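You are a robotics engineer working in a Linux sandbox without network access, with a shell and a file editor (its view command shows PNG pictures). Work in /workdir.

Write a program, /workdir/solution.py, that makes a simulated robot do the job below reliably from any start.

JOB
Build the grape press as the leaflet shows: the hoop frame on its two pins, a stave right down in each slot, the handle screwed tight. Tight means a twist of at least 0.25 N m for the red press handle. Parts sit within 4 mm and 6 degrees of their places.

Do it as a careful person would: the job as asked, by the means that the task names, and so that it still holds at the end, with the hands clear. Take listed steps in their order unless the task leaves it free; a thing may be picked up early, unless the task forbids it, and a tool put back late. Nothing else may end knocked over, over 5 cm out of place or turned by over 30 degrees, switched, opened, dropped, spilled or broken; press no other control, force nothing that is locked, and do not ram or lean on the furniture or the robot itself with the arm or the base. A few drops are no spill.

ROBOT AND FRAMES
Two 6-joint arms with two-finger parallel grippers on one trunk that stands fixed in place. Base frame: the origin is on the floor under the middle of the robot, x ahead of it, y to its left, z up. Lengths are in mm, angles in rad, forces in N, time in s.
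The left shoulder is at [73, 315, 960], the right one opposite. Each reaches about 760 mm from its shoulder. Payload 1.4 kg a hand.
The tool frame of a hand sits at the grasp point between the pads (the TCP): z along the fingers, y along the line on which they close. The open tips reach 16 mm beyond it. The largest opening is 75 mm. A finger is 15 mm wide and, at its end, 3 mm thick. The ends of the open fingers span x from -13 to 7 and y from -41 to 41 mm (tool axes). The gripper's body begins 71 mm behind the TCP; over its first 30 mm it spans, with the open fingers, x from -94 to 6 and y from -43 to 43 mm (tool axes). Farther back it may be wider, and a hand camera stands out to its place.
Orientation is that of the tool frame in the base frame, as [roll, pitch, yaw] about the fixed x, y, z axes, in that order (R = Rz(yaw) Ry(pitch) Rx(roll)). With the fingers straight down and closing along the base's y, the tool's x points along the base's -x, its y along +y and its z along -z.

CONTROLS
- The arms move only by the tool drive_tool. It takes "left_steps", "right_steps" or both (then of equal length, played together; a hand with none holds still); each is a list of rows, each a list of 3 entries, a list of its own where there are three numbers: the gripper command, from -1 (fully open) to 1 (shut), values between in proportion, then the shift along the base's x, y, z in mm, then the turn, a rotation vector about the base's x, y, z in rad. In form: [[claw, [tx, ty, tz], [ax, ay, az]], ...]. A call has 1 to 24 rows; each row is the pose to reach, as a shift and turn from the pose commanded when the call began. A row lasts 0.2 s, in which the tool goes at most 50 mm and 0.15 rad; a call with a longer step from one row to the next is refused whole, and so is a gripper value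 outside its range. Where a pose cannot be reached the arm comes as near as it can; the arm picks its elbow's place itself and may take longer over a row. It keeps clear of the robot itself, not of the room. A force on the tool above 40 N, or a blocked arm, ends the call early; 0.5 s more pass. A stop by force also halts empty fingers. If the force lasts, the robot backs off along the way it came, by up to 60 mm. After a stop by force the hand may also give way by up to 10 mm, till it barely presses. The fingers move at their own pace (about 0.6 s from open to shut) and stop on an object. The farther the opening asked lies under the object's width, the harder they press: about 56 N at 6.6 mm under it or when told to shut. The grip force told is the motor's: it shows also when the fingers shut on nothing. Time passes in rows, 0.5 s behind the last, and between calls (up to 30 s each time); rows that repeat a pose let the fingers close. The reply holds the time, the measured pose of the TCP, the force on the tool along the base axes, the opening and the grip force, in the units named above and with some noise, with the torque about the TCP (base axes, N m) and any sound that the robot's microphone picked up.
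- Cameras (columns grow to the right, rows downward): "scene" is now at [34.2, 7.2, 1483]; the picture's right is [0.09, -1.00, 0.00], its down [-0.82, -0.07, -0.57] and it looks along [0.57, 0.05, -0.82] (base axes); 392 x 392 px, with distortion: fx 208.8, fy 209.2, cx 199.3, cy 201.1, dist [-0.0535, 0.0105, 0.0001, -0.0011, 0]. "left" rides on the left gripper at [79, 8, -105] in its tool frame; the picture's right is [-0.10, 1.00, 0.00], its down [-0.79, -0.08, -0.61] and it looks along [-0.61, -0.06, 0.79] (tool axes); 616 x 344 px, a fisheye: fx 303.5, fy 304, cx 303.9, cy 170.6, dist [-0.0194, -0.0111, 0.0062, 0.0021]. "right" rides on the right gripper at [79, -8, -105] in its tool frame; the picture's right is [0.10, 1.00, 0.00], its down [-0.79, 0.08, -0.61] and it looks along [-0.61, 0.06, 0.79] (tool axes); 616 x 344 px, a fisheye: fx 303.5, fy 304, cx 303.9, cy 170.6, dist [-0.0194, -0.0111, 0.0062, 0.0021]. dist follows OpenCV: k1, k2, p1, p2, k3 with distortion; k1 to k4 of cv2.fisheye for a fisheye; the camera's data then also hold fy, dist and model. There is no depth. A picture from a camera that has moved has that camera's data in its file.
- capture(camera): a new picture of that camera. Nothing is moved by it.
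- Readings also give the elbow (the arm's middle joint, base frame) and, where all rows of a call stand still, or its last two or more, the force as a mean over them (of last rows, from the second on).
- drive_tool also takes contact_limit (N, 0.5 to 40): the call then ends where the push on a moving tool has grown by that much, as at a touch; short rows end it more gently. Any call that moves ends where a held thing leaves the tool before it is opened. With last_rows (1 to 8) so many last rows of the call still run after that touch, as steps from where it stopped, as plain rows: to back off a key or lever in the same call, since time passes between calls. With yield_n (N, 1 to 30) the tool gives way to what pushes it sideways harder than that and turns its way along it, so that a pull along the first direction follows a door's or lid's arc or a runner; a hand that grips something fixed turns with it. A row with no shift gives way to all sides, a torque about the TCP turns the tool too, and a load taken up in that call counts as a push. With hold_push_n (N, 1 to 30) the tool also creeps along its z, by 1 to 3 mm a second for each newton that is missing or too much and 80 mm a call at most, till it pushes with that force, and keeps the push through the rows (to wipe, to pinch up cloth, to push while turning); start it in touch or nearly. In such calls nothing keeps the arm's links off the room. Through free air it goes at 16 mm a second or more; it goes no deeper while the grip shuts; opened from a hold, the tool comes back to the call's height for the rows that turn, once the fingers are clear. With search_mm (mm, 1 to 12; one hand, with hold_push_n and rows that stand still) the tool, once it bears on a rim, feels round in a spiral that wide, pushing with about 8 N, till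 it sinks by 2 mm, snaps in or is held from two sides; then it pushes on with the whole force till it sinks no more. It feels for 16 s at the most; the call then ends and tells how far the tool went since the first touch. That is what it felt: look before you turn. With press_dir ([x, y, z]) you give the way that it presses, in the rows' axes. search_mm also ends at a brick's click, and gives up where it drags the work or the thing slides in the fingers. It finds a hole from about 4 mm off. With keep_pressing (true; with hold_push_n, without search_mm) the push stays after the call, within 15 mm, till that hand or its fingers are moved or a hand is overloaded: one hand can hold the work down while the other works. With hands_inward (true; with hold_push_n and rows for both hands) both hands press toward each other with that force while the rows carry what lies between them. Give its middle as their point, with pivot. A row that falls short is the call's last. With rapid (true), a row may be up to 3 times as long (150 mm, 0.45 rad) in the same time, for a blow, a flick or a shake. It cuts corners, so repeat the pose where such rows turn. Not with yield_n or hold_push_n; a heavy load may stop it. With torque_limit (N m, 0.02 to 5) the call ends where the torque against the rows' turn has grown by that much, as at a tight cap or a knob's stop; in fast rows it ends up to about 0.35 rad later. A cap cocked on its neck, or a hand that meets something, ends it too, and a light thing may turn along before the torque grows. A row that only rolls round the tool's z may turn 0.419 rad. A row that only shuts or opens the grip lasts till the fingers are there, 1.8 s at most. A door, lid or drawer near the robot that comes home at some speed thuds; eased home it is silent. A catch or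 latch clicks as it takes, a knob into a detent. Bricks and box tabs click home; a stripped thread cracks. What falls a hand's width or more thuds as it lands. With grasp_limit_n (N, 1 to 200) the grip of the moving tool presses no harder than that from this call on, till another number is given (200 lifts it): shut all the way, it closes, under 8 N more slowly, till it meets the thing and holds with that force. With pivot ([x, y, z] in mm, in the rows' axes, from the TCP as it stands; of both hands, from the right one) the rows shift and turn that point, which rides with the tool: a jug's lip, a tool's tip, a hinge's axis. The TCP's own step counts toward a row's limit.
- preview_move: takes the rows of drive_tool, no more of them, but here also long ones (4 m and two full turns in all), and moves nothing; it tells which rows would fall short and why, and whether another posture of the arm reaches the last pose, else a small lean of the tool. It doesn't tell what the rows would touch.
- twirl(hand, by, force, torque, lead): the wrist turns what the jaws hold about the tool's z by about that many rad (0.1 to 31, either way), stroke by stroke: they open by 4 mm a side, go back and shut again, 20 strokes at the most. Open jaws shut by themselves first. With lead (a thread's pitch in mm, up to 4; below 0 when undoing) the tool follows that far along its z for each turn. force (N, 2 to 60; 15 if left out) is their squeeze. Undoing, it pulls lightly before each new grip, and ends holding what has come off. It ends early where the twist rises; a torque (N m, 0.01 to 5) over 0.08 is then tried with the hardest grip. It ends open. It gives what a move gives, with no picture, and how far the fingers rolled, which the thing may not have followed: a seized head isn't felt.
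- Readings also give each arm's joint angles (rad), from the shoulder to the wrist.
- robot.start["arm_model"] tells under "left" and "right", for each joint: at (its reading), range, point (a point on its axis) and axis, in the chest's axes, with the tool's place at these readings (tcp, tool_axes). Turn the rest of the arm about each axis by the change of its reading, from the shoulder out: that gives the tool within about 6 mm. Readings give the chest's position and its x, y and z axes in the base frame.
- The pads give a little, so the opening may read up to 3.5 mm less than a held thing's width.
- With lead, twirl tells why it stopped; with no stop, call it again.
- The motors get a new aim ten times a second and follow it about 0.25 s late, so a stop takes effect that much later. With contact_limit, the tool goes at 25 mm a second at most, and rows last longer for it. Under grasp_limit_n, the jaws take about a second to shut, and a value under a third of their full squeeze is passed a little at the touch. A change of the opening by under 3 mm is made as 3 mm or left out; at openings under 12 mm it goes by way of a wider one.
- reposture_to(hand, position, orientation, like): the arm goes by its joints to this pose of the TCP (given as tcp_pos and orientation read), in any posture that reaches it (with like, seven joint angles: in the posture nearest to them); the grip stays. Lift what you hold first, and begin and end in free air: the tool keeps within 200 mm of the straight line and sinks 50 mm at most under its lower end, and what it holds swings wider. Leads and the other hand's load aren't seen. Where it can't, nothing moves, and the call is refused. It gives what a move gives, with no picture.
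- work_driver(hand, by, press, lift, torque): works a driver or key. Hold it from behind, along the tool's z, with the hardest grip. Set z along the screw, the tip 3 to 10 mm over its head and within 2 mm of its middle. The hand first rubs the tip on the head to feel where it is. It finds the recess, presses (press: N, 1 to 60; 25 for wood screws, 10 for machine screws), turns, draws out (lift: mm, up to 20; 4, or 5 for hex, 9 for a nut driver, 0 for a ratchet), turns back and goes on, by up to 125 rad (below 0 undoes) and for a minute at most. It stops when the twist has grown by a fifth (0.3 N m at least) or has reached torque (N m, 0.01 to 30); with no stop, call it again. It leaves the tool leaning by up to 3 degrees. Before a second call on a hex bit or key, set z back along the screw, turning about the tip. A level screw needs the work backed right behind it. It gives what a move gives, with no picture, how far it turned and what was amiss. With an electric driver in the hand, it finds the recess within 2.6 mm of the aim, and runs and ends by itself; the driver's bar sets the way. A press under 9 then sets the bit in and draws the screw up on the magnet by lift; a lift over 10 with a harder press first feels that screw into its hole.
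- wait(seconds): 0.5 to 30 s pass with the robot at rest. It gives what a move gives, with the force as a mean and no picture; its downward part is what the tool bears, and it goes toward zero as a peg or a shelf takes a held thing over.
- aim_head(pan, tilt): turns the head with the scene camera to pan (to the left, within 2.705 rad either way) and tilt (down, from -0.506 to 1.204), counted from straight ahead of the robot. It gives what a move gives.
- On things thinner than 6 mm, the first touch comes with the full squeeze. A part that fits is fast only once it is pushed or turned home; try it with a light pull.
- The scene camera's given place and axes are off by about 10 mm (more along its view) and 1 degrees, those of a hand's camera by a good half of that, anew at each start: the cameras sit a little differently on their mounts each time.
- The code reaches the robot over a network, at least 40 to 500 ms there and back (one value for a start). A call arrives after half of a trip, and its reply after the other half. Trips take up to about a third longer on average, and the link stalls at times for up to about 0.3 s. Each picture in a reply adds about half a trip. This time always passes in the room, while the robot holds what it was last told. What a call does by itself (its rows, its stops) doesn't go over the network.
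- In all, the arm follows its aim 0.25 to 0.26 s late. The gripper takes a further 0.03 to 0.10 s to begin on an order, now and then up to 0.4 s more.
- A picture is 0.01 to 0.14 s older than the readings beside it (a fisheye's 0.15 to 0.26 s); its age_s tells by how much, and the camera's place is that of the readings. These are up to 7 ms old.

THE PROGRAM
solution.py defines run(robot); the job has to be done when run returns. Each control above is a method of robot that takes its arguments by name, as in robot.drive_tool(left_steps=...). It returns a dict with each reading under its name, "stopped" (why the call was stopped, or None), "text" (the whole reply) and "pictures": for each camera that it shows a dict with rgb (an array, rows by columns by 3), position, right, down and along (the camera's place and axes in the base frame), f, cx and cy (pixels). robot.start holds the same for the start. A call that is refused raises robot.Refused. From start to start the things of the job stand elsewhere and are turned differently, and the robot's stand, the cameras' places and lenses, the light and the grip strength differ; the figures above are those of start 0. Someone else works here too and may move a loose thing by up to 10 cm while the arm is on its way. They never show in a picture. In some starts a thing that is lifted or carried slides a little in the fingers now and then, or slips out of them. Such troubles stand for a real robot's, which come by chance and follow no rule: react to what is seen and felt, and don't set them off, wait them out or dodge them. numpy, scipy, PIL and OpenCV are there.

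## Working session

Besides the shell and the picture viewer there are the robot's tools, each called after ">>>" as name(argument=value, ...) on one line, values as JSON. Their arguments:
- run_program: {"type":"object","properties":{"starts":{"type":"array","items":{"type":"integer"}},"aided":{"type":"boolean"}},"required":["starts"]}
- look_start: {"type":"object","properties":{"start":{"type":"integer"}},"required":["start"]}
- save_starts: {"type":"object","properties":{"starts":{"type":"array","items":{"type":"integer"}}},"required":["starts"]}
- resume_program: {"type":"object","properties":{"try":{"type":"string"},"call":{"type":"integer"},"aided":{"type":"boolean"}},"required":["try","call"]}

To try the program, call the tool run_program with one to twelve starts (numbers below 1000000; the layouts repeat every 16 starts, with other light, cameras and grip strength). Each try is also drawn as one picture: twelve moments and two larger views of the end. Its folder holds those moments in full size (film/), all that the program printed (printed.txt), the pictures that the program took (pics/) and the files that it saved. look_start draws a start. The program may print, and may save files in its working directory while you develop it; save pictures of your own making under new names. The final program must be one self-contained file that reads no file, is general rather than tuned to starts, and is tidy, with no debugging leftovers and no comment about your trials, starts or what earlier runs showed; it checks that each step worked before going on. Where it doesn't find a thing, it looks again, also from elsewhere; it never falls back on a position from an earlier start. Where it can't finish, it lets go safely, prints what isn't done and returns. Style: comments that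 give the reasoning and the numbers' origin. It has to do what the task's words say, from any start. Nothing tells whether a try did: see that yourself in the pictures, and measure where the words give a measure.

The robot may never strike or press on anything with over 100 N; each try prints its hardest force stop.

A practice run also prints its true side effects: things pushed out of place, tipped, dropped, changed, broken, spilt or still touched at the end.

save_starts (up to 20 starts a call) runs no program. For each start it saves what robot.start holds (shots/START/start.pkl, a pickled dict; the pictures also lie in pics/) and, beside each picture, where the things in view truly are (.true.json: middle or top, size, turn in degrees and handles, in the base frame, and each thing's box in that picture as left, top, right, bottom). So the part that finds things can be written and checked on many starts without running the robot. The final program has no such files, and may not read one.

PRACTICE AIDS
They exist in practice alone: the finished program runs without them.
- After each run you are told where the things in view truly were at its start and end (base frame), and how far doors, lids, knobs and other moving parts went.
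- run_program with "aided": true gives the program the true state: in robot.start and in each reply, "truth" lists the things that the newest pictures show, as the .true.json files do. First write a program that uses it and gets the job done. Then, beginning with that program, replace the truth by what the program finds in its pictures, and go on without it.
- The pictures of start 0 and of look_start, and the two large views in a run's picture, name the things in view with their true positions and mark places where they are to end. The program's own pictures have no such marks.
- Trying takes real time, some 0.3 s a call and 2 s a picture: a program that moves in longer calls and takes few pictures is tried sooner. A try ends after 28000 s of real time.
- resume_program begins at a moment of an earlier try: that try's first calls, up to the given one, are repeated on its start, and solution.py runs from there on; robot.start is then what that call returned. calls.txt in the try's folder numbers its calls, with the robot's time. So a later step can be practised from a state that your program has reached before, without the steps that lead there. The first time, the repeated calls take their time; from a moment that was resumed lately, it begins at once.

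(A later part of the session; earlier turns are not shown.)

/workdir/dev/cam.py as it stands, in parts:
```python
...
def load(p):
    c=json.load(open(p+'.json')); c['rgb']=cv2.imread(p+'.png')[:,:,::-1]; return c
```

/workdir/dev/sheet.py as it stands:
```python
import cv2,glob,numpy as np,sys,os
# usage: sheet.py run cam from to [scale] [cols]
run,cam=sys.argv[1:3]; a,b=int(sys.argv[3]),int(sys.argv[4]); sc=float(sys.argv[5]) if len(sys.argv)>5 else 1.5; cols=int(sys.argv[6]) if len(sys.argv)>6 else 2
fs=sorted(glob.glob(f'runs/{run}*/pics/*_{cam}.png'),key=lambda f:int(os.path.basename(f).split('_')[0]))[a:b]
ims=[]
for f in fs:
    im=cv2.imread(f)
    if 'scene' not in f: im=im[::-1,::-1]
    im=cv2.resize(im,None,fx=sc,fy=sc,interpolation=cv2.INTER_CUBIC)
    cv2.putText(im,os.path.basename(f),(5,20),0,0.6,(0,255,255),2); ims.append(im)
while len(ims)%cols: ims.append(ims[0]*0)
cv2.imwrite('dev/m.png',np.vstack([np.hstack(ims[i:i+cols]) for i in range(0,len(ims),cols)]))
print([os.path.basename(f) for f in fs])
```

View /workdir/dev/m1.png

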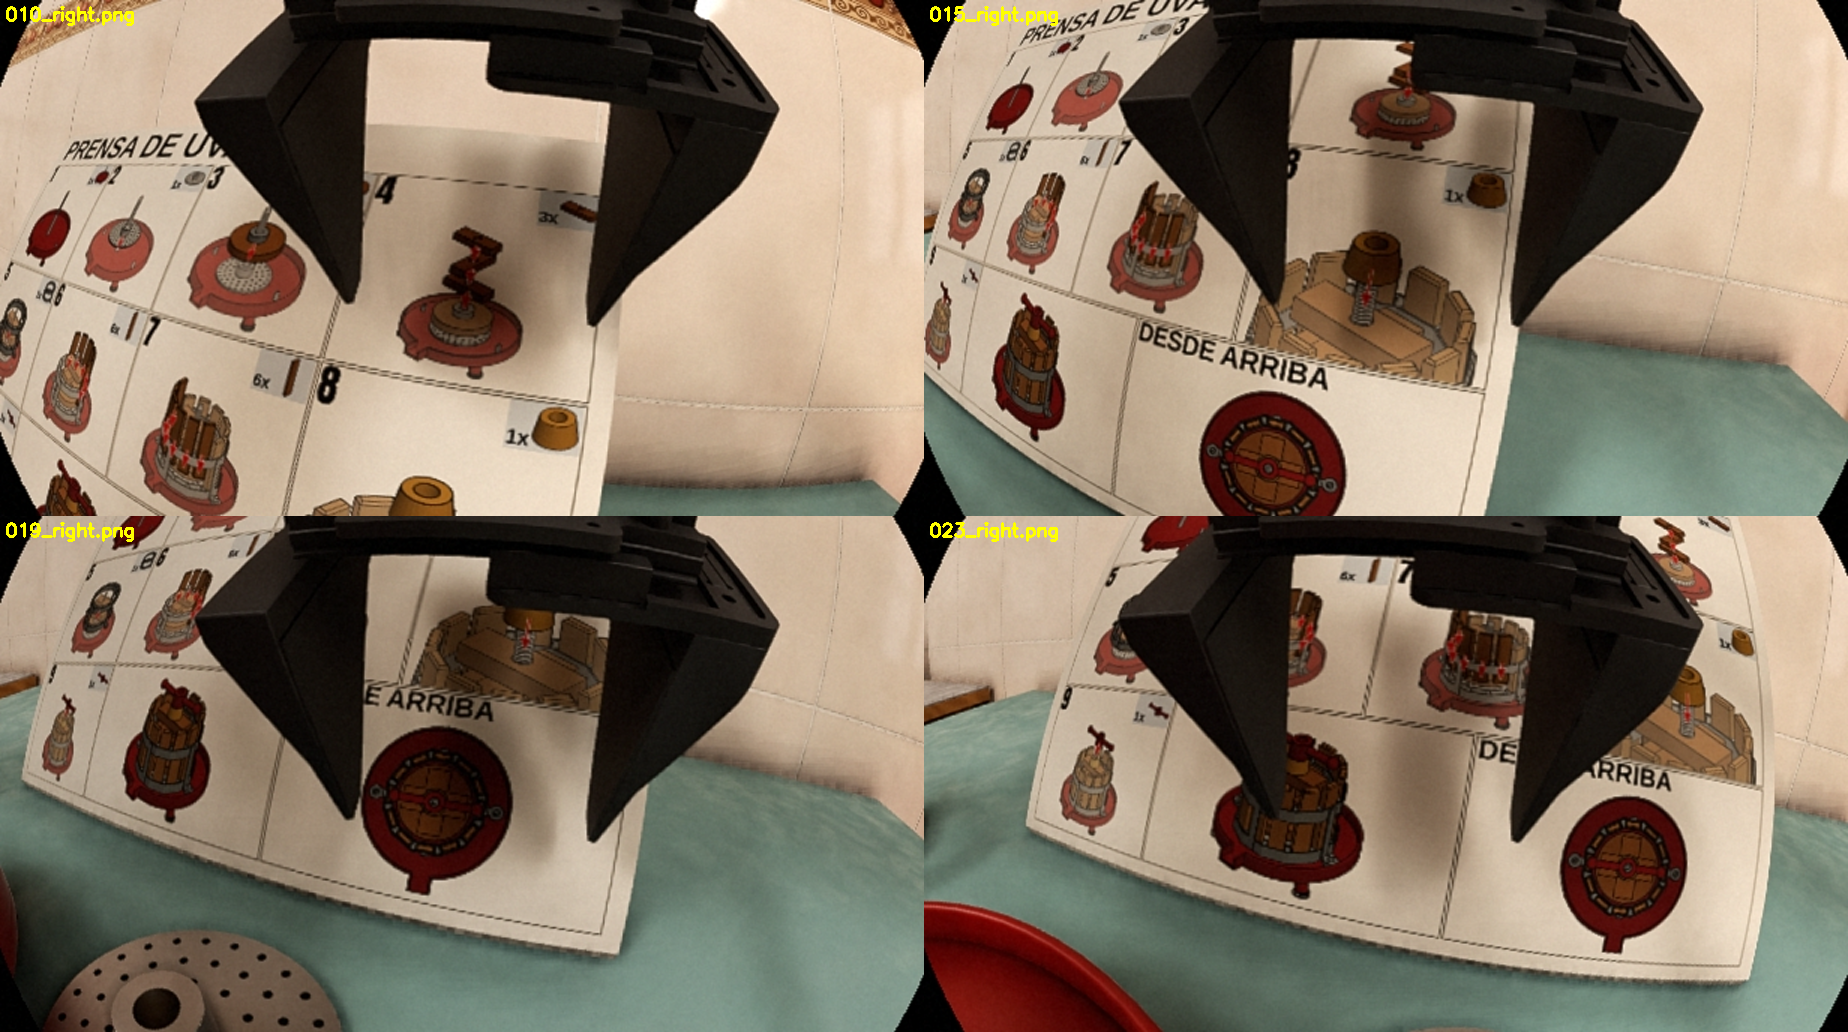

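View /workdir/dev/m2.png

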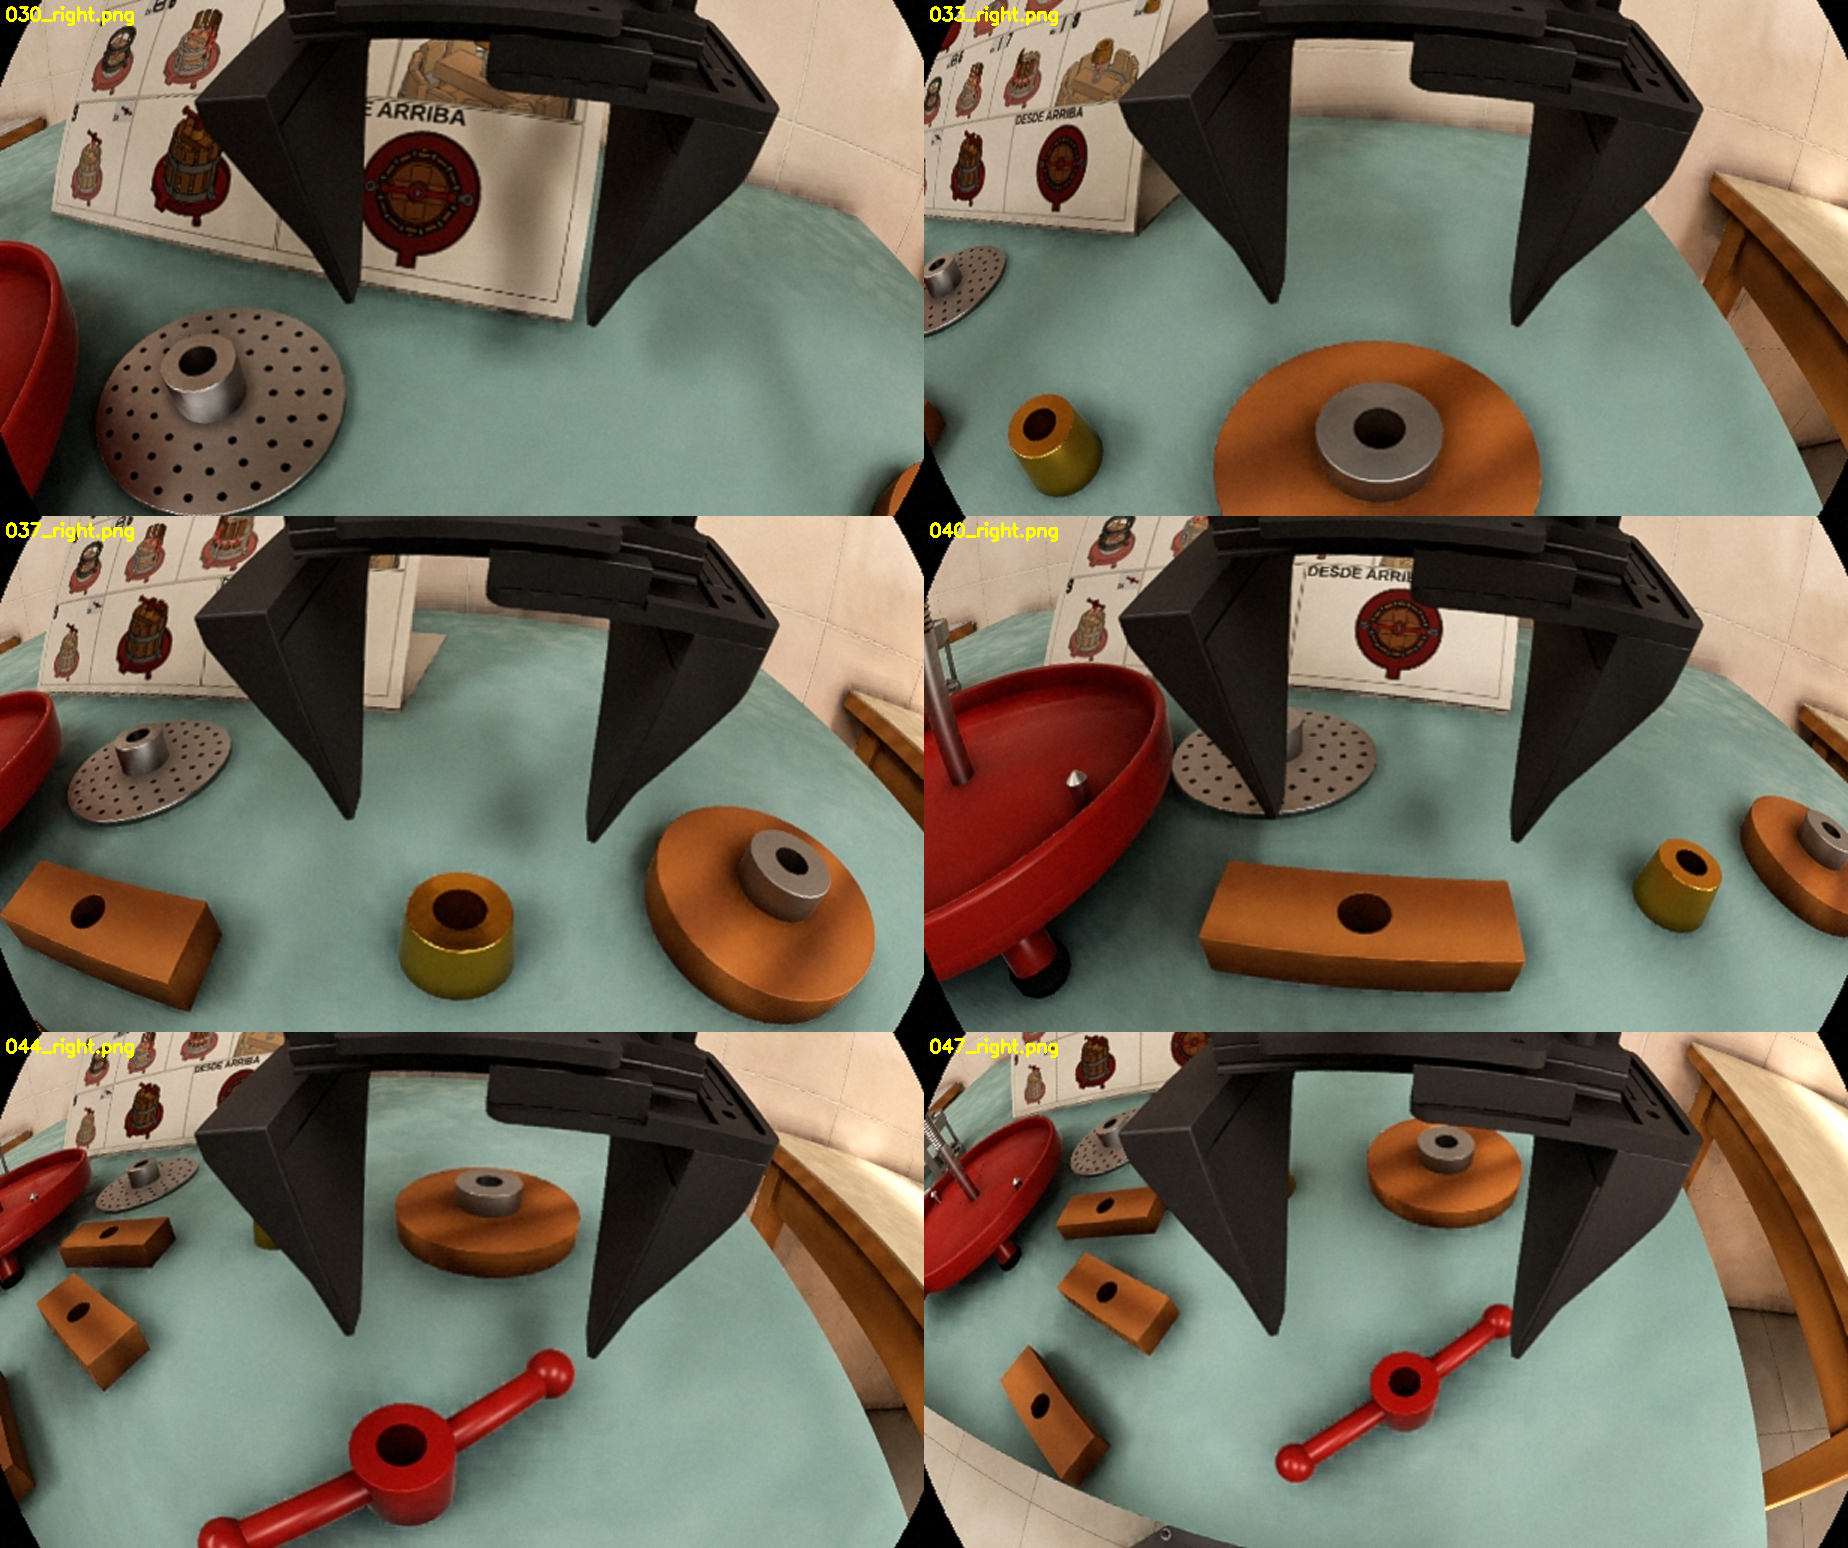

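View /workdir/dev/m.png

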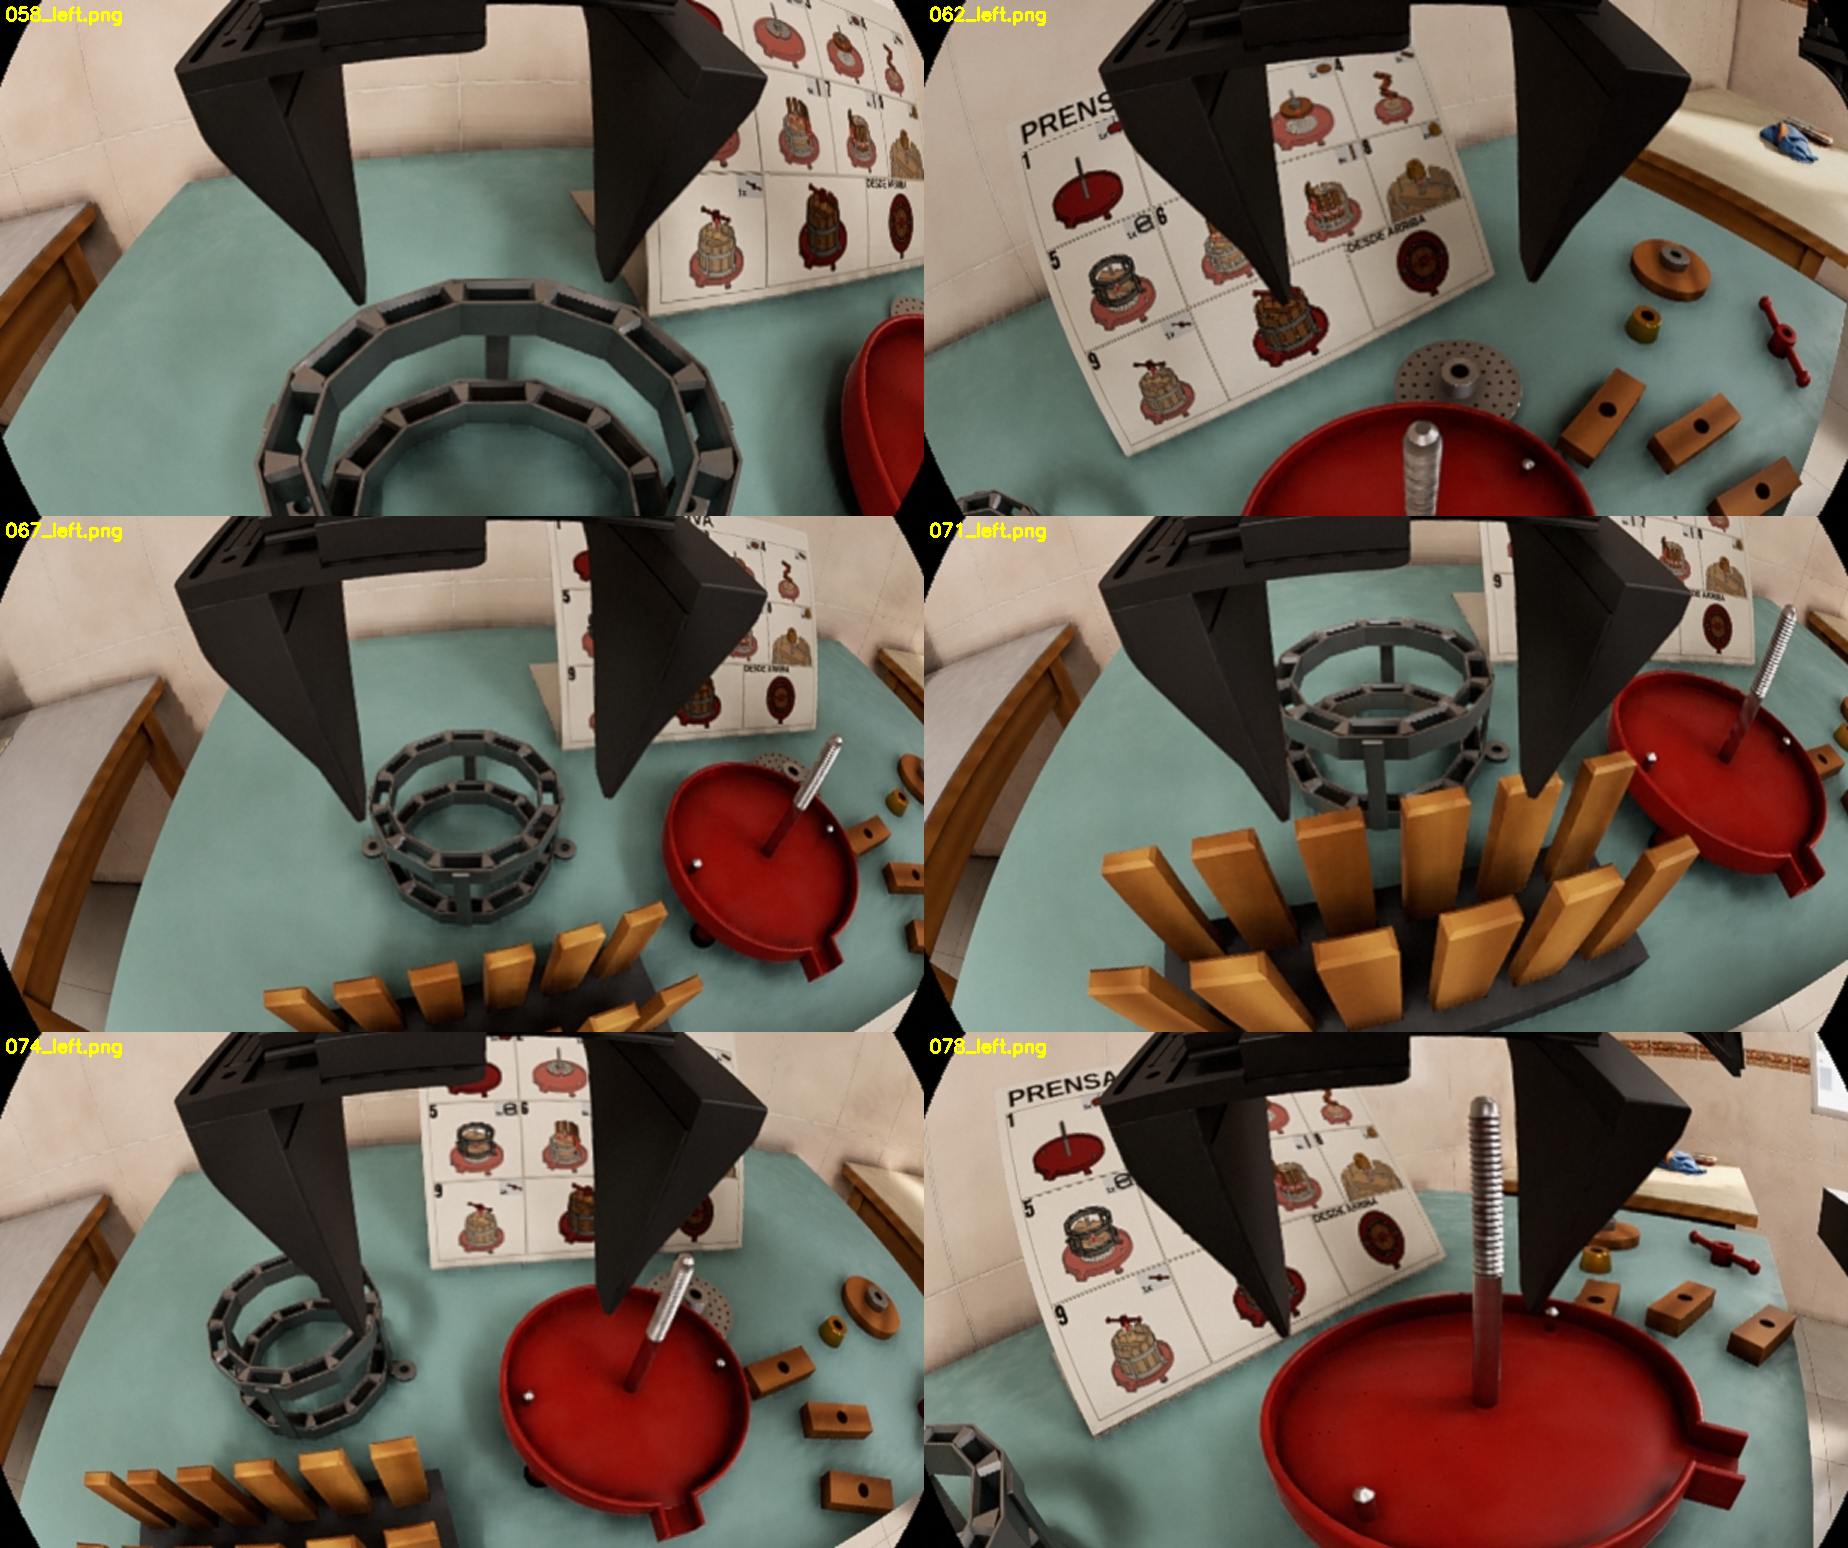

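```bash
cd /workdir
python3 - <<'E'
import cv2,numpy as np
a=cv2.imread('runs/004_start7/pics/010_right.png')[::-1,::-1]
b=cv2.imread('runs/003_start7/pics/015_right.png')[::-1,::-1]
c=cv2.imread('runs/004_start7/pics/015_right.png')[::-1,::-1]
def cr(im,x,y,w=110,h=120): return cv2.resize(im[y:y+h,x:x+w],(440,480),interpolation=cv2.INTER_CUBIC)
cv2.imwrite('dev/m.png',np.hstack([cr(a,255,140),cr(b,325,224),cr(b,440,224),cr(c,175,224)]))
E
mkdir -p src; cat > src/a_geom.py <<'E'
import numpy as np
import cv2
from scipy.spatial.transform import Rotation as Rot

TABLE_Z = 740.0
UP = np.array([0.0, 0.0, 1.0])
def unit(v):
    v = np.asarray(v, float)
    return v / np.linalg.norm(v, axis=-1, keepdims=True)
def wrap(a, period=2 * np.pi):
    return (a + period / 2) % period - period / 2
def rot_x(a):
    c, s = np.cos(a), np.sin(a)
    return np.array([[1, 0, 0], [0, c, -s], [0, s, c]])
def rot_y(a):
    c, s = np.cos(a), np.sin(a)
    return np.array([[c, 0, s], [0, 1, 0], [-s, 0, c]])
def rot_z(a):
    c, s = np.cos(a), np.sin(a)
    return np.array([[c, -s, 0], [s, c, 0], [0, 0, 1]])
def expm(v):
    return cv2.Rodrigues(np.asarray(v, float).reshape(3))[0]
def logm(R):
    return Rot.from_matrix(R).as_rotvec()
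def pose(R, p):
    T = np.eye(4); T[:3, :3] = R; T[:3, 3] = p
    return T
def inv(T):
    return pose(T[:3, :3].T, -T[:3, :3].T @ T[:3, 3])
def apply(T, P):
    return np.asarray(P, float) @ T[:3, :3].T + T[:3, 3]
DOWN = np.diag([-1.0, 1.0, -1.0])
def tool_rot(yaw, tilt, roll=0.0):
    return rot_z(yaw) @ rot_y(-tilt) @ DOWN @ rot_z(roll)

SIDE = {'left': 1.0, 'right': -1.0}
UPPER, FORE, FORE_BEND = 264.0, np.hypot(245.0, 60.0), np.arctan2(60.0, 245.0)
def arm_axis(hand):
    return np.array([60.0, 300.0 * SIDE[hand]])
def joints_for(hand, T):
    """(azimuth, shoulder, elbow, wrist pitch, wrist yaw, roll), spare reach"""
    R = T[:3, :3]
    w = T[:3, 3] - 166.3 * R[:, 2] - 44.0 * R[:, 0]
    d = w[:2] - arm_axis(hand)
    az = np.arctan2(d[1], d[0])
    M = rot_z(-az) @ R @ DOWN
    pitch = np.arctan2(M[0, 2], M[2, 2]); yaw = -np.arcsin(np.clip(M[1, 2], -1, 1)); roll = np.arctan2(M[1, 0], M[1, 1])
    r = np.hypot(*d) + 74.0 * np.sin(pitch) - 20.0
    z = w[2] + 74.0 * np.cos(pitch) - 960.0
    L = np.hypot(r, z)
    bend = np.arccos(np.clip((L * L - UPPER ** 2 - FORE ** 2) / (2 * UPPER * FORE), -1, 1))
    sh = np.arctan2(r, z) - np.arctan2(FORE * np.sin(bend), UPPER + FORE * np.cos(bend))
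    el = bend + FORE_BEND
    return np.array([az, sh, el, pitch + np.pi - sh - el, yaw, roll]), UPPER + FORE - L
def forward(hand, q):
    az, sh, el, wp, yaw, roll = q
    A = rot_z(az); pitch = sh + el + wp - np.pi
    e = np.array([20.0, 0, 960.0]) + rot_y(sh) @ [0, 0, UPPER]
    j5 = e + rot_y(sh + el - FORE_BEND) @ [0, 0, FORE]
    w = j5 + rot_y(pitch) @ [0, 0, -74.0]
    R = A @ rot_y(pitch) @ rot_x(yaw) @ rot_z(roll) @ DOWN
    return pose(R, np.r_[arm_axis(hand), 0] + A @ w + 166.3 * R[:, 2] + 44.0 * R[:, 0])
def read_joints(hand, a):
    s = SIDE[hand]
    return np.array([-s * a[0], a[1], a[3], a[4], s * (a[5] - np.pi / 2), s * a[6]])
E
python3 - <<'E'
import sys,pickle; sys.path.insert(0,'src')
from a_geom import *
np.set_printoptions(precision=3,suppress=True)
for s in [0,9,15]:
    st=pickle.load(open(f'shots/{s}/start.pkl','rb'))
    for h in SIDE:
        T=pose(Rot.from_euler('xyz',st[h+'_orientation']).as_matrix(),st[h+'_tcp_pos'])
        q=read_joints(h,st[h+'_joint angles'])
        print(q,joints_for(h,T),forward(h,q)[:3,3]-T[:3,3])
E
```

```text
[ 0.855  0.063  1.658  1.407  0.014 -0.853] (array([ 0.855,  0.064,  1.657,  1.408,  0.014, -0.853]), np.float64(124.15389515685331)) [-0.152  0.018  0.055]
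[ 0.841  0.456  1.161  1.517  0.009 -0.84 ] (array([ 0.84 ,  0.455,  1.162,  1.516,  0.01 , -0.838]), np.float64(53.83147342961951)) [-0.111  0.213 -0.077]
[-0.003  0.07   1.656  1.417 -0.007 -0.005] (array([-0.003,  0.07 ,  1.655,  1.418, -0.008, -0.007]), np.float64(123.79085867039066)) [ 0.053  0.153 -0.176]
[-0.18   0.033  1.693  1.41  -0.007  0.188] (array([-0.18 ,  0.034,  1.692,  1.411, -0.006,  0.189]), np.float64(130.15262080055305)) [-0.075 -0.107  0.188]
[ 0.862  0.059  1.667  1.41   0.009 -0.86 ] (array([ 0.863,  0.058,  1.669,  1.409,  0.009, -0.861]), np.float64(126.10212640894906)) [0.26  0.023 0.104]
[-0.003  0.468  1.63   1.056  0.004  0.005] (array([-0.004,  0.467,  1.631,  1.055,  0.004,  0.003]), np.float64(119.86706854820903)) [0.134 0.309 0.066]
```

View /workdir/dev/m.png

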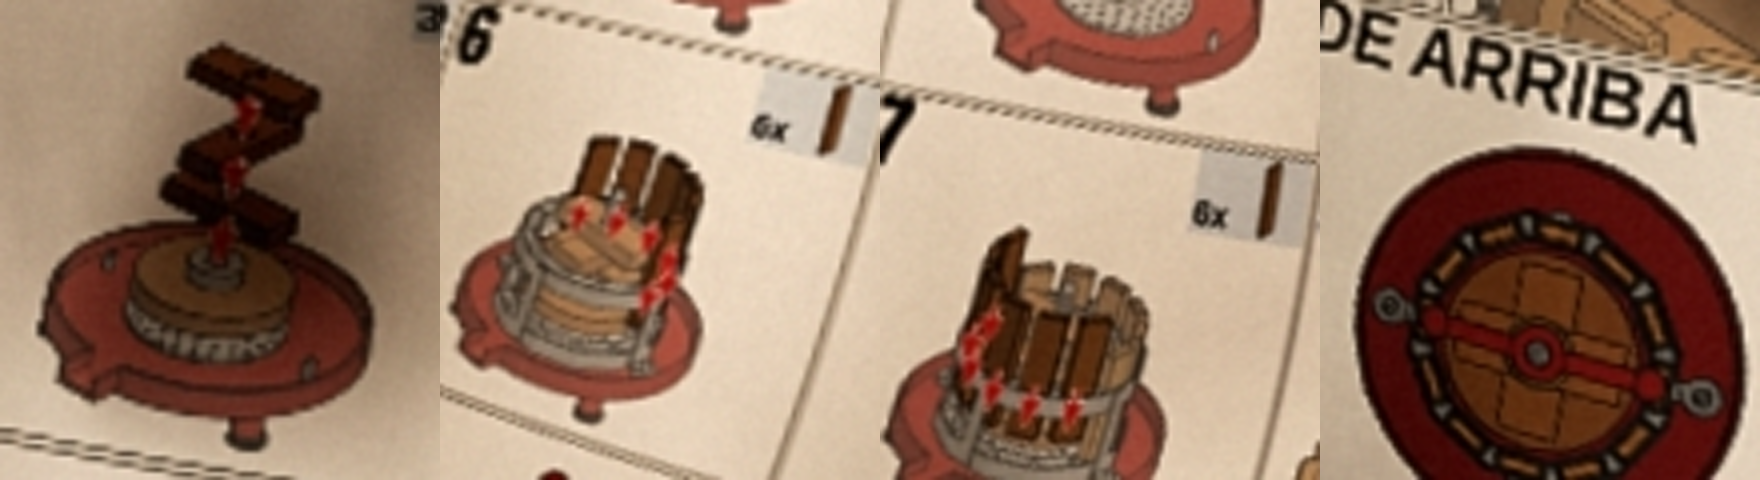

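```bash
cd /workdir; cat > dev/xlib.py <<'E'
import pickle
np.set_printoptions(precision=2,suppress=True,linewidth=200)
class X:
    def __init__(s,robot):
        s.robot=robot; s.r=robot.start; s.cmd={h:s.T(h) for h in SIDE}; s.grip={h:1-2*s.r[h+'_grip_width']/75. if s.r[h+'_grip_force']<3 else 1. for h in SIDE}; s.log=[]
        for h in SIDE: s.grip[h]=float(np.clip(s.grip[h],-1,1))
    def T(s,h): return pose(Rot.from_euler('xyz',s.r[h+'_orientation']).as_matrix(),s.r[h+'_tcp_pos'])
    def go(s,h,T,width=None,step=30.,turn=0.12,hold=1,**kw):
        if width is not None: s.grip[h]=float(1-2*width/75.)
        d=T[:3,3]-s.cmd[h][:3,3]; w=logm(T[:3,:3]@s.cmd[h][:3,:3].T)
        n=max(1,int(np.ceil(max(np.linalg.norm(d)/step,np.linalg.norm(w)/turn))))
        if n+hold>24:
            s.go(h,pose(expm(w/2)@s.cmd[h][:3,:3],s.cmd[h][:3,3]+d/2),None,step,turn,0,**kw)
            if s.r['stopped']: return s.r
            return s.go(h,T,None,step,turn,hold,**kw)
        rows=[[s.grip[h],(d*min(1,(i+1)/n)).tolist(),(w*min(1,(i+1)/n)).tolist()] for i in range(n+hold)]
        s.r=s.robot.drive_tool(**{h+'_steps':rows},**kw)
        s.cmd[h]=T.copy() if not s.r['stopped'] else s.T(h)
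        if s.r['stopped']: print('STOP',s.r['stopped'])
        return s.r
    def rel(s,h,d,**kw):
        T=s.cmd[h].copy(); T[:3,3]+=d; return s.go(h,T,**kw)
    def exact(s,h,T,n=2,**kw):
        s.go(h,T,**kw)
        for i in range(n):
            M=s.T(h); C=s.cmd[h].copy(); C[:3,3]+=T[:3,3]-M[:3,3]; C[:3,:3]=T[:3,:3]@M[:3,:3].T@C[:3,:3]
            s.go(h,C)
    def show(s,h,tag=''):
        M=s.T(h); r=s.r
        print(tag,'t',r['clock'],'pos',M[:3,3],'err',M[:3,3]-s.cmd[h][:3,3],np.degrees(logm(M[:3,:3]@s.cmd[h][:3,:3].T)),'F',r[h+'_force'],r[h+'_wrist_torque'],'w',r[h+'_grip_width'],r[h+'_grip_force'],list(r['pictures']) if r.get('pictures') else '')
    def snap(s,cam,tag=''):
        r=s.robot.capture(camera=cam)
        s.log.append(dict(tag=tag,cam=cam,pic=r['pictures'][cam],truth=r.get('truth'),read={k:v for k,v in s.r.items() if k not in('pictures','truth','text')}))
        pickle.dump(s.log,open('log.pkl','wb')); return r
    def truth(s,name,r=None):
        return [t for t in (r or s.r).get('truth') or [] if name in t['name']]
E
cat > dev/x.sh <<'E'
#!/bin/bash
cd /workdir; cat src/a_geom.py dev/xlib.py - > solution.py
E
chmod +x dev/x.sh; dev/x.sh <<'E'
def run(robot):
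    x=X(robot); h='left'
    x.go('right',pose(tool_rot(0,0.3),[300,-300,1000]))
    print(x.r['text'])
    x.go(h,pose(tool_rot(-0.5,0.6),[480,200,950])); x.show(h)
    x.r=robot.wait(seconds=1); x.show(h,'wait')
    for ax in range(3):
        for d in [1,1,1,1,1,1,-1,-1,-1,-1,-1,-1,-1,-1,4,-4]:
            v=np.zeros(3); v[ax]=d; x.rel(h,v); M=x.T(h); print(ax,d,M[:3,3],x.r[h+'_force'],x.r['clock'])
    x.snap('left')
E
```

```text
(no output)
```

>>> run_program(starts=[7], aided=true)

```text
start 7: the program ran to its end; ended at 65 s after 52 calls; force stops 0; side effects: none; picture: runs/005_start7/film.png
truly, at the start (base frame, mm): grape press base middle [408.0, 57.0, 830.0], turned -88.0 degrees; steel strainer middle [536.0, -158.0, 751.0], turned 174.0 degrees; round pressing board middle [484.0, -389.0, 755.0], turned 129.0 degrees; pressing block middle [418.0, -136.0, 749.0], turned -83.0 degrees; pressing block middle [342.0, -186.0, 749.0], turned -107.0 degrees; pressing block middle [258.0, -170.0, 749.0], turned 64.0 degrees; brass thrust collar middle [456.0, -264.0, 751.0], turned -69.0 degrees; slotted hoop frame middle [490.0, 339.0, 782.0], turned -97.0 degrees; oak stave middle [263.0, 443.0, 802.0], turned -81.0 degrees; oak stave middle [269.0, 402.0, 802.0], turned -81.0 degrees; oak stave middle [276.0, 360.0, 802.0], turned -81.0 degrees; oak stave middle [282.0, 319.0, 802.0], turned -81.0 degrees; oak stave middle [288.0, 277.0, 802.0], turned -81.0 degrees; oak stave middle [295.0, 236.0, 802.0], turned -81.0 degrees; oak stave middle [315.0, 451.0, 802.0], turned -81.0 degrees; oak stave middle [321.0, 410.0, 802.0], turned -81.0 degrees
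truly, at the end (base frame, mm): grape press base middle [408.0, 57.0, 830.0], turned -88.0 degrees; steel strainer middle [536.0, -158.0, 751.0], turned 174.0 degrees; round pressing board middle [484.0, -389.0, 755.0], turned 129.0 degrees; pressing block middle [418.0, -136.0, 749.0], turned -83.0 degrees; pressing block middle [342.0, -186.0, 749.0], turned -107.0 degrees; pressing block middle [258.0, -170.0, 749.0], turned 64.0 degrees; brass thrust collar middle [456.0, -264.0, 751.0], turned -69.0 degrees; slotted hoop frame middle [490.0, 339.0, 782.0], turned -97.0 degrees; oak stave middle [263.0, 443.0, 802.0], turned -81.0 degrees; oak stave middle [269.0, 402.0, 802.0], turned -81.0 degrees; oak stave middle [276.0, 360.0, 802.0], turned -81.0 degrees; oak stave middle [282.0, 319.0, 802.0], turned -81.0 degrees; oak stave middle [288.0, 277.0, 802.0], turned -81.0 degrees; oak stave middle [295.0, 236.0, 802.0], turned -81.0 degrees; oak stave middle [315.0, 451.0, 802.0], turned -81.0 degrees; oak stave middle [321.0, 410.0, 802.0], turned -81.0 degrees
47, 1.066]
 t 5.3 pos [478.9 200.9 954.2] err [-1.1  0.9  4.2] [ 0.04 -0.28  0.48] F [0.8, 0.7, 0.7] [0.0, 0.0, 0.02] w 74.9 0.2 
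wait t 7.0 pos [478.9 200.9 954.1] err [-1.1  0.9  4.1] [ 0.09 -0.18  0.43] F [-0.3, -0.4, 0.2] [0.01, 0.01, 0.03] w 74.9 0.1 
0 1 [479.  201.  953.8] [-0.7, -0.7, 0.4] 8.2
0 1 [479.2 201.1 951.2] [-0.6, 0.0, -0.4] 9.4
0 1 [479.4 201.6 950.1] [-0.2, -0.1, -0.5] 10.6
0 1 [480.  201.1 950. ] [-0.4, -0.6, -0.7] 11.8
0 1 [481.1 201.2 950. ] [-3.0, -0.3, 0.1] 13.0
0 1 [483.1 200.7 950.7] [-1.3, 0.4, -0.7] 14.2
0 -1 [483.  200.6 950.7] [-1.3, 0.2, -0.5] 15.4
0 -1 [483.  200.5 950.8] [-0.4, 0.6, -0.1] 16.6
0 -1 [482.9 200.4 950.8] [0.8, 0.0, 0.0] 17.8
0 -1 [482.9 200.6 950.8] [0.8, 0.4, -0.2] 19.0
0 -1 [481.  200.  948.2] [-0.5, -0.8, 0.7] 20.2
0 -1 [480.5 201.1 947.3] [0.6, 0.0, 1.2] 21.4
0 -1 [479.6 201.  946.7] [0.5, -1.2, 0.1] 22.6
0 -1 [478.2 200.6 945.8] [1.0, 0.2, 0.0] 23.8
0 4 [478.7 201.3 945.9] [0.7, 0.6, 0.2] 25.0
0 -4 [478.5 201.1 946.1] [0.3, 0.1, 0.6] 26.2
1 1 [478.6 201.5 946.1] [0.9, -0.4, 0.2] 27.4
1 1 [478.7 202.2 945.9] [1.1, 0.2, 0.4] 28.6
1 1 [478.7 202.2 945.9] [1.1, 0.4, -0.1] 29.8
1 1 [478.7 203.  945.9] [1.7, -0.4, 0.4] 31.0
1 1 [478.9 203.9 945.9] [0.4, -0.3, -0.4] 32.2
1 1 [478.1 204.9 946.4] [1.1, -1.0, -0.5] 33.4
1 -1 [478.  204.7 946.4] [1.2, 0.1, -0.4] 34.6
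1 -1 [478.  204.5 946.4] [0.9, -0.5, 0.6] 35.8
1 -1 [477.9 204.  946.4] [1.1, 0.1, -0.4] 37.0
1 -1 [477.7 203.3 946.2] [1.2, 0.1, 0.3] 38.2
1 -1 [477.6 203.  946.2] [1.5, -0.7, 0.5] 39.4
1 -1 [477.3 201.6 946.3] [1.0, -0.2, -0.1] 40.6
1 -1 [477.3 201.6 946.3] [0.0, 0.0, -0.5] 41.8
1 -1 [476.9 199.9 946.1] [0.7, 0.7, -0.1] 43.0
1 4 [476.9 201.6 946.2] [0.9, -0.2, -0.6] 44.2
1 -4 [476.7 199.9 946.2] [0.7, 0.1, 0.0] 45.4
2 1 [476.7 199.6 946.3] [0.0, 0.1, -0.7] 46.6
2 1 [476.6 199.4 946.5] [0.1, 0.2, -0.4] 47.8
2 1 [476.6 199.5 946.5] [0.5, 0.7, -1.4] 49.0
2 1 [476.6 199.5 946.9] [0.2, -0.2, -0.8] 50.2
2 1 [476.7 199.5 946.9] [-0.1, 0.0, -0.4] 51.5
2 1 [476.9 199.3 948.2] [-0.5, 0.5, -0.7] 52.7
2 -1 [476.9 199.3 948.2] [0.2, -0.7, -0.8] 53.9
2 -1 [476.9 199.2 948.1] [0.3, 0.3, -0.2] 55.1
2 -1 [476.9 199.2 948.1] [-0.1, -0.8, -0.2] 56.3
2 -1 [477.  199.2 948.1] [1.2, 0.3, 0.1] 57.5
2 -1 [477.4 199.1 948.3] [1.4, -0.1, -0.2] 58.7
2 -1 [477.9 199.  948.5] [1.7, 0.1, 0.0] 59.9
2 -1 [478.3 199.2 947.9] [0.7, 0.2, 0.6] 61.1
2 -1 [478.  199.1 946.9] [0.8, 0.0, 0.7] 62.3
2 4 [477.5 199.2 946.9] [0.8, 0.5, -1.1] 63.5
2 -4 [478.  199.  947.1] [1.5, -0.6, 0.7] 64.6
```

```bash
cd /workdir; dev/x.sh <<'E'
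def run(robot):
    x=X(robot); rng=np.random.default_rng(0); data=[]
    x.go('right',pose(tool_rot(0,0.3),[300,-300,1000]))
    for h,T in [('left',pose(tool_rot(-0.5,0.6),[480,200,1000])),('right',pose(tool_rot(0.1,0.6),[560,-350,880]))]:
        x.go(h,T)
        q0=joints_for(h,T)[0]
        for i in range(70):
            amp=[0.04,0.02,0.01][i%3] if i<45 else 0.04
            q=(q0 if i%3==0 else joints_for(h,x.cmd[h])[0])+rng.uniform(-1,1,6)*amp*np.array([1,1,1,2,2,2])
            qb=joints_for(h,x.T(h))[0]
            x.go(h,forward(h,q),step=50 if i<45 else 5,hold=1 if i<45 else 2)
            data.append((h,qb,q,joints_for(h,x.T(h))[0],read_joints(h,x.r[h+'_joint angles'])))
    pickle.dump(data,open('fr.pkl','wb'))
E
```

```text
(no output)
```

>>> run_program(starts=[7,10])

```text
start 7: the program ran to its end; ended at 250 s after 143 calls; force stops 0; side effects: none; picture: runs/006_start7/film.png
truly, at the start (base frame, mm): grape press base middle [408.0, 57.0, 830.0], turned -88.0 degrees; steel strainer middle [536.0, -158.0, 751.0], turned 174.0 degrees; round pressing board middle [484.0, -389.0, 755.0], turned 129.0 degrees; pressing block middle [418.0, -136.0, 749.0], turned -83.0 degrees; pressing block middle [342.0, -186.0, 749.0], turned -107.0 degrees; pressing block middle [258.0, -170.0, 749.0], turned 64.0 degrees; brass thrust collar middle [456.0, -264.0, 751.0], turned -69.0 degrees; slotted hoop frame middle [490.0, 339.0, 782.0], turned -97.0 degrees; oak stave middle [263.0, 443.0, 802.0], turned -81.0 degrees; oak stave middle [269.0, 402.0, 802.0], turned -81.0 degrees; oak stave middle [276.0, 360.0, 802.0], turned -81.0 degrees; oak stave middle [282.0, 319.0, 802.0], turned -81.0 degrees; oak stave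 middle [288.0, 277.0, 802.0], turned -81.0 degrees; oak stave middle [295.0, 236.0, 802.0], turned -81.0 degrees; oak stave middle [315.0, 451.0, 802.0], turned -81.0 degrees; oak stave middle [321.0, 410.0, 802.0], turned -81.0 degrees
truly, at the end (base frame, mm): grape press base middle [408.0, 57.0, 830.0], turned -88.0 degrees; steel strainer middle [536.0, -158.0, 751.0], turned 174.0 degrees; round pressing board middle [534.0, -349.0, 755.0], turned 130.0 degrees; pressing block middle [418.0, -136.0, 749.0], turned -83.0 degrees; pressing block middle [342.0, -186.0, 749.0], turned -107.0 degrees; pressing block middle [258.0, -170.0, 749.0], turned 64.0 degrees; brass thrust collar middle [456.0, -264.0, 751.0], turned -69.0 degrees; slotted hoop frame middle [490.0, 339.0, 782.0], turned -97.0 degrees; oak stave middle [263.0, 443.0, 802.0], turned -81.0 degrees; oak stave middle [269.0, 402.0, 802.0], turned -81.0 degrees; oak stave middle [276.0, 360.0, 802.0], turned -81.0 degrees; oak stave middle [282.0, 319.0, 802.0], turned -81.0 degrees; oak stave middle [288.0, 277.0, 802.0], turned -81.0 degrees; oak stave middle [295.0, 236.0, 802.0], turned -81.0 degrees; oak stave middle [315.0, 451.0, 802.0], turned -81.0 degrees; oak stave middle [321.0, 410.0, 802.0], turned -81.0 degrees

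start 10: the program ran to its end; ended at 235 s after 143 calls; force stops 0; side effects: none; picture: runs/006_start10/film.png
truly, at the start (base frame, mm): grape press base middle [527.0, -7.0, 830.0], turned -96.0 degrees; steel strainer middle [620.0, -208.0, 751.0], turned -97.0 degrees; round pressing board middle [702.0, -409.0, 755.0], turned -30.0 degrees; pressing block middle [499.0, -209.0, 749.0], turned -93.0 degrees; pressing block middle [434.0, -223.0, 749.0], turned -90.0 degrees; pressing block middle [350.0, -171.0, 749.0], turned 88.0 degrees; brass thrust collar middle [543.0, -335.0, 751.0], turned -169.0 degrees; slotted hoop frame middle [606.0, 295.0, 782.0], turned -95.0 degrees; oak stave middle [408.0, 384.0, 802.0], turned -90.0 degrees; oak stave middle [408.0, 342.0, 802.0], turned -90.0 degrees; oak stave middle [407.0, 300.0, 802.0], turned -90.0 degrees; oak stave middle [407.0, 258.0, 802.0], turned -90.0 degrees; oak stave middle [407.0, 216.0, 802.0], turned -90.0 degrees; oak stave middle [407.0, 174.0, 802.0], turned -90.0 degrees; oak stave middle [460.0, 384.0, 802.0], turned -90.0 degrees; oak stave middle [460.0, 342.0, 802.0], turned -90.0 degrees
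truly, at the end (base frame, mm): grape press base middle [527.0, -7.0, 830.0], turned -96.0 degrees; steel strainer middle [620.0, -208.0, 751.0], turned -97.0 degrees; round pressing board middle [702.0, -409.0, 755.0], turned -30.0 degrees; pressing block middle [499.0, -209.0, 749.0], turned -93.0 degrees; pressing block middle [434.0, -223.0, 749.0], turned -90.0 degrees; pressing block middle [350.0, -171.0, 749.0], turned 88.0 degrees; brass thrust collar middle [543.0, -335.0, 751.0], turned -169.0 degrees; slotted hoop frame middle [606.0, 295.0, 782.0], turned -95.0 degrees; oak stave middle [408.0, 384.0, 802.0], turned -90.0 degrees; oak stave middle [408.0, 342.0, 802.0], turned -90.0 degrees; oak stave middle [407.0, 300.0, 802.0], turned -90.0 degrees; oak stave middle [407.0, 258.0, 802.0], turned -90.0 degrees; oak stave middle [407.0, 216.0, 802.0], turned -90.0 degrees; oak stave middle [407.0, 174.0, 802.0], turned -90.0 degrees; oak stave middle [460.0, 384.0, 802.0], turned -90.0 degrees; oak stave middle [460.0, 342.0, 802.0], turned -90.0 degrees
```

```bash
cd /workdir; ls runs; python3 -c "import matplotlib; print(matplotlib.__version__)"; python3 -c "import numba" ; which gcc g++ cc; pip list 2>/dev/null | head -40
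```

```text
002_start1
003_start7
004_start7
005_start7
006_start10
006_start7Traceback (most recent call last):
  File "<string>", line 1, in <module>
    import matplotlib; print(matplotlib.__version__)
    ^^^^^^^^^^^^^^^^^
ModuleNotFoundError: No module named 'matplotlib'
Traceback (most recent call last):
  File "<string>", line 1, in <module>
    import numba
ModuleNotFoundError: No module named 'numba'
which: no gcc in (/usr/local/sbin:/usr/local/bin:/usr/sbin:/usr/bin:/sbin:/bin)
which: no g++ in (/usr/local/sbin:/usr/local/bin:/usr/sbin:/usr/bin:/sbin:/bin)
which: no cc in (/usr/local/sbin:/usr/local/bin:/usr/sbin:/usr/bin:/sbin:/bin)
```

```bash
cd /workdir; cat > dev/plot.py <<'E'
import cv2,numpy as np
COL=[(255,0,0),(0,0,255),(0,150,0),(0,150,200),(200,0,200),(0,0,0)]
def panel(series,title='',w=320,h=260,xl=None,yl=None,line=False):
    im=np.full((h,w,3),255,np.uint8)
    X=np.concatenate([np.asarray(s[0],float) for s in series]);Y=np.concatenate([np.asarray(s[1],float) for s in series])
    xl=xl or (X.min(),X.max()+1e-9); yl=yl or (Y.min(),Y.max()+1e-9)
    f=lambda x,y:(int(10+(x-xl[0])/(xl[1]-xl[0])*(w-20)),int(h-20-(y-yl[0])/(yl[1]-yl[0])*(h-40)))
    cv2.line(im,f(xl[0],0),f(xl[1],0),(200,200,200)); cv2.line(im,f(0,yl[0]),f(0,yl[1]),(200,200,200))
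    for k,s in enumerate(series):
        pts=[f(a,b) for a,b in zip(s[0],s[1])]
        for p in pts: cv2.circle(im,p,2,COL[k%6],-1)
        if line: cv2.polylines(im,[np.array(pts)],False,COL[k%6])
    cv2.putText(im,f'{title} y[{yl[0]:.3g},{yl[1]:.3g}]',(2,12),0,0.4,(0,0,0)); cv2.putText(im,f'x[{xl[0]:.3g},{xl[1]:.3g}]',(2,h-4),0,0.4,(0,0,0))
    cv2.rectangle(im,(0,0),(w-1,h-1),(0,0,0)); return im
def grid(ims,cols,fn='dev/m.png'):
    ims=list(ims)
    while len(ims)%cols: ims.append(ims[0]*0)
    cv2.imwrite(fn,np.vstack([np.hstack(ims[i:i+cols]) for i in range(0,len(ims),cols)]))
E
python3 - <<'E'
import sys,pickle,numpy as np; sys.path.insert(0,'dev')
from plot import *
ims=[]
for s in (7,10):
    d=pickle.load(open(f'runs/006_start{s}/fr.pkl','rb'))
    for h in ('left','right'):
        D=[x for x in d if x[0]==h]; qb,q,qa=[np.array([x[k] for x in D])*1000 for k in (1,2,3)]
        for j in range(6):
            ims.append(panel([((q-qb)[:45,j],(qa-q)[:45,j]),((q-qb)[45:,j],(qa-q)[45:,j])],f'{s}{h} j{j}',w=300,h=230,yl=(-25,25),xl=(-60,60)))
grid(ims,6)
E
```

```text
(no output)
```

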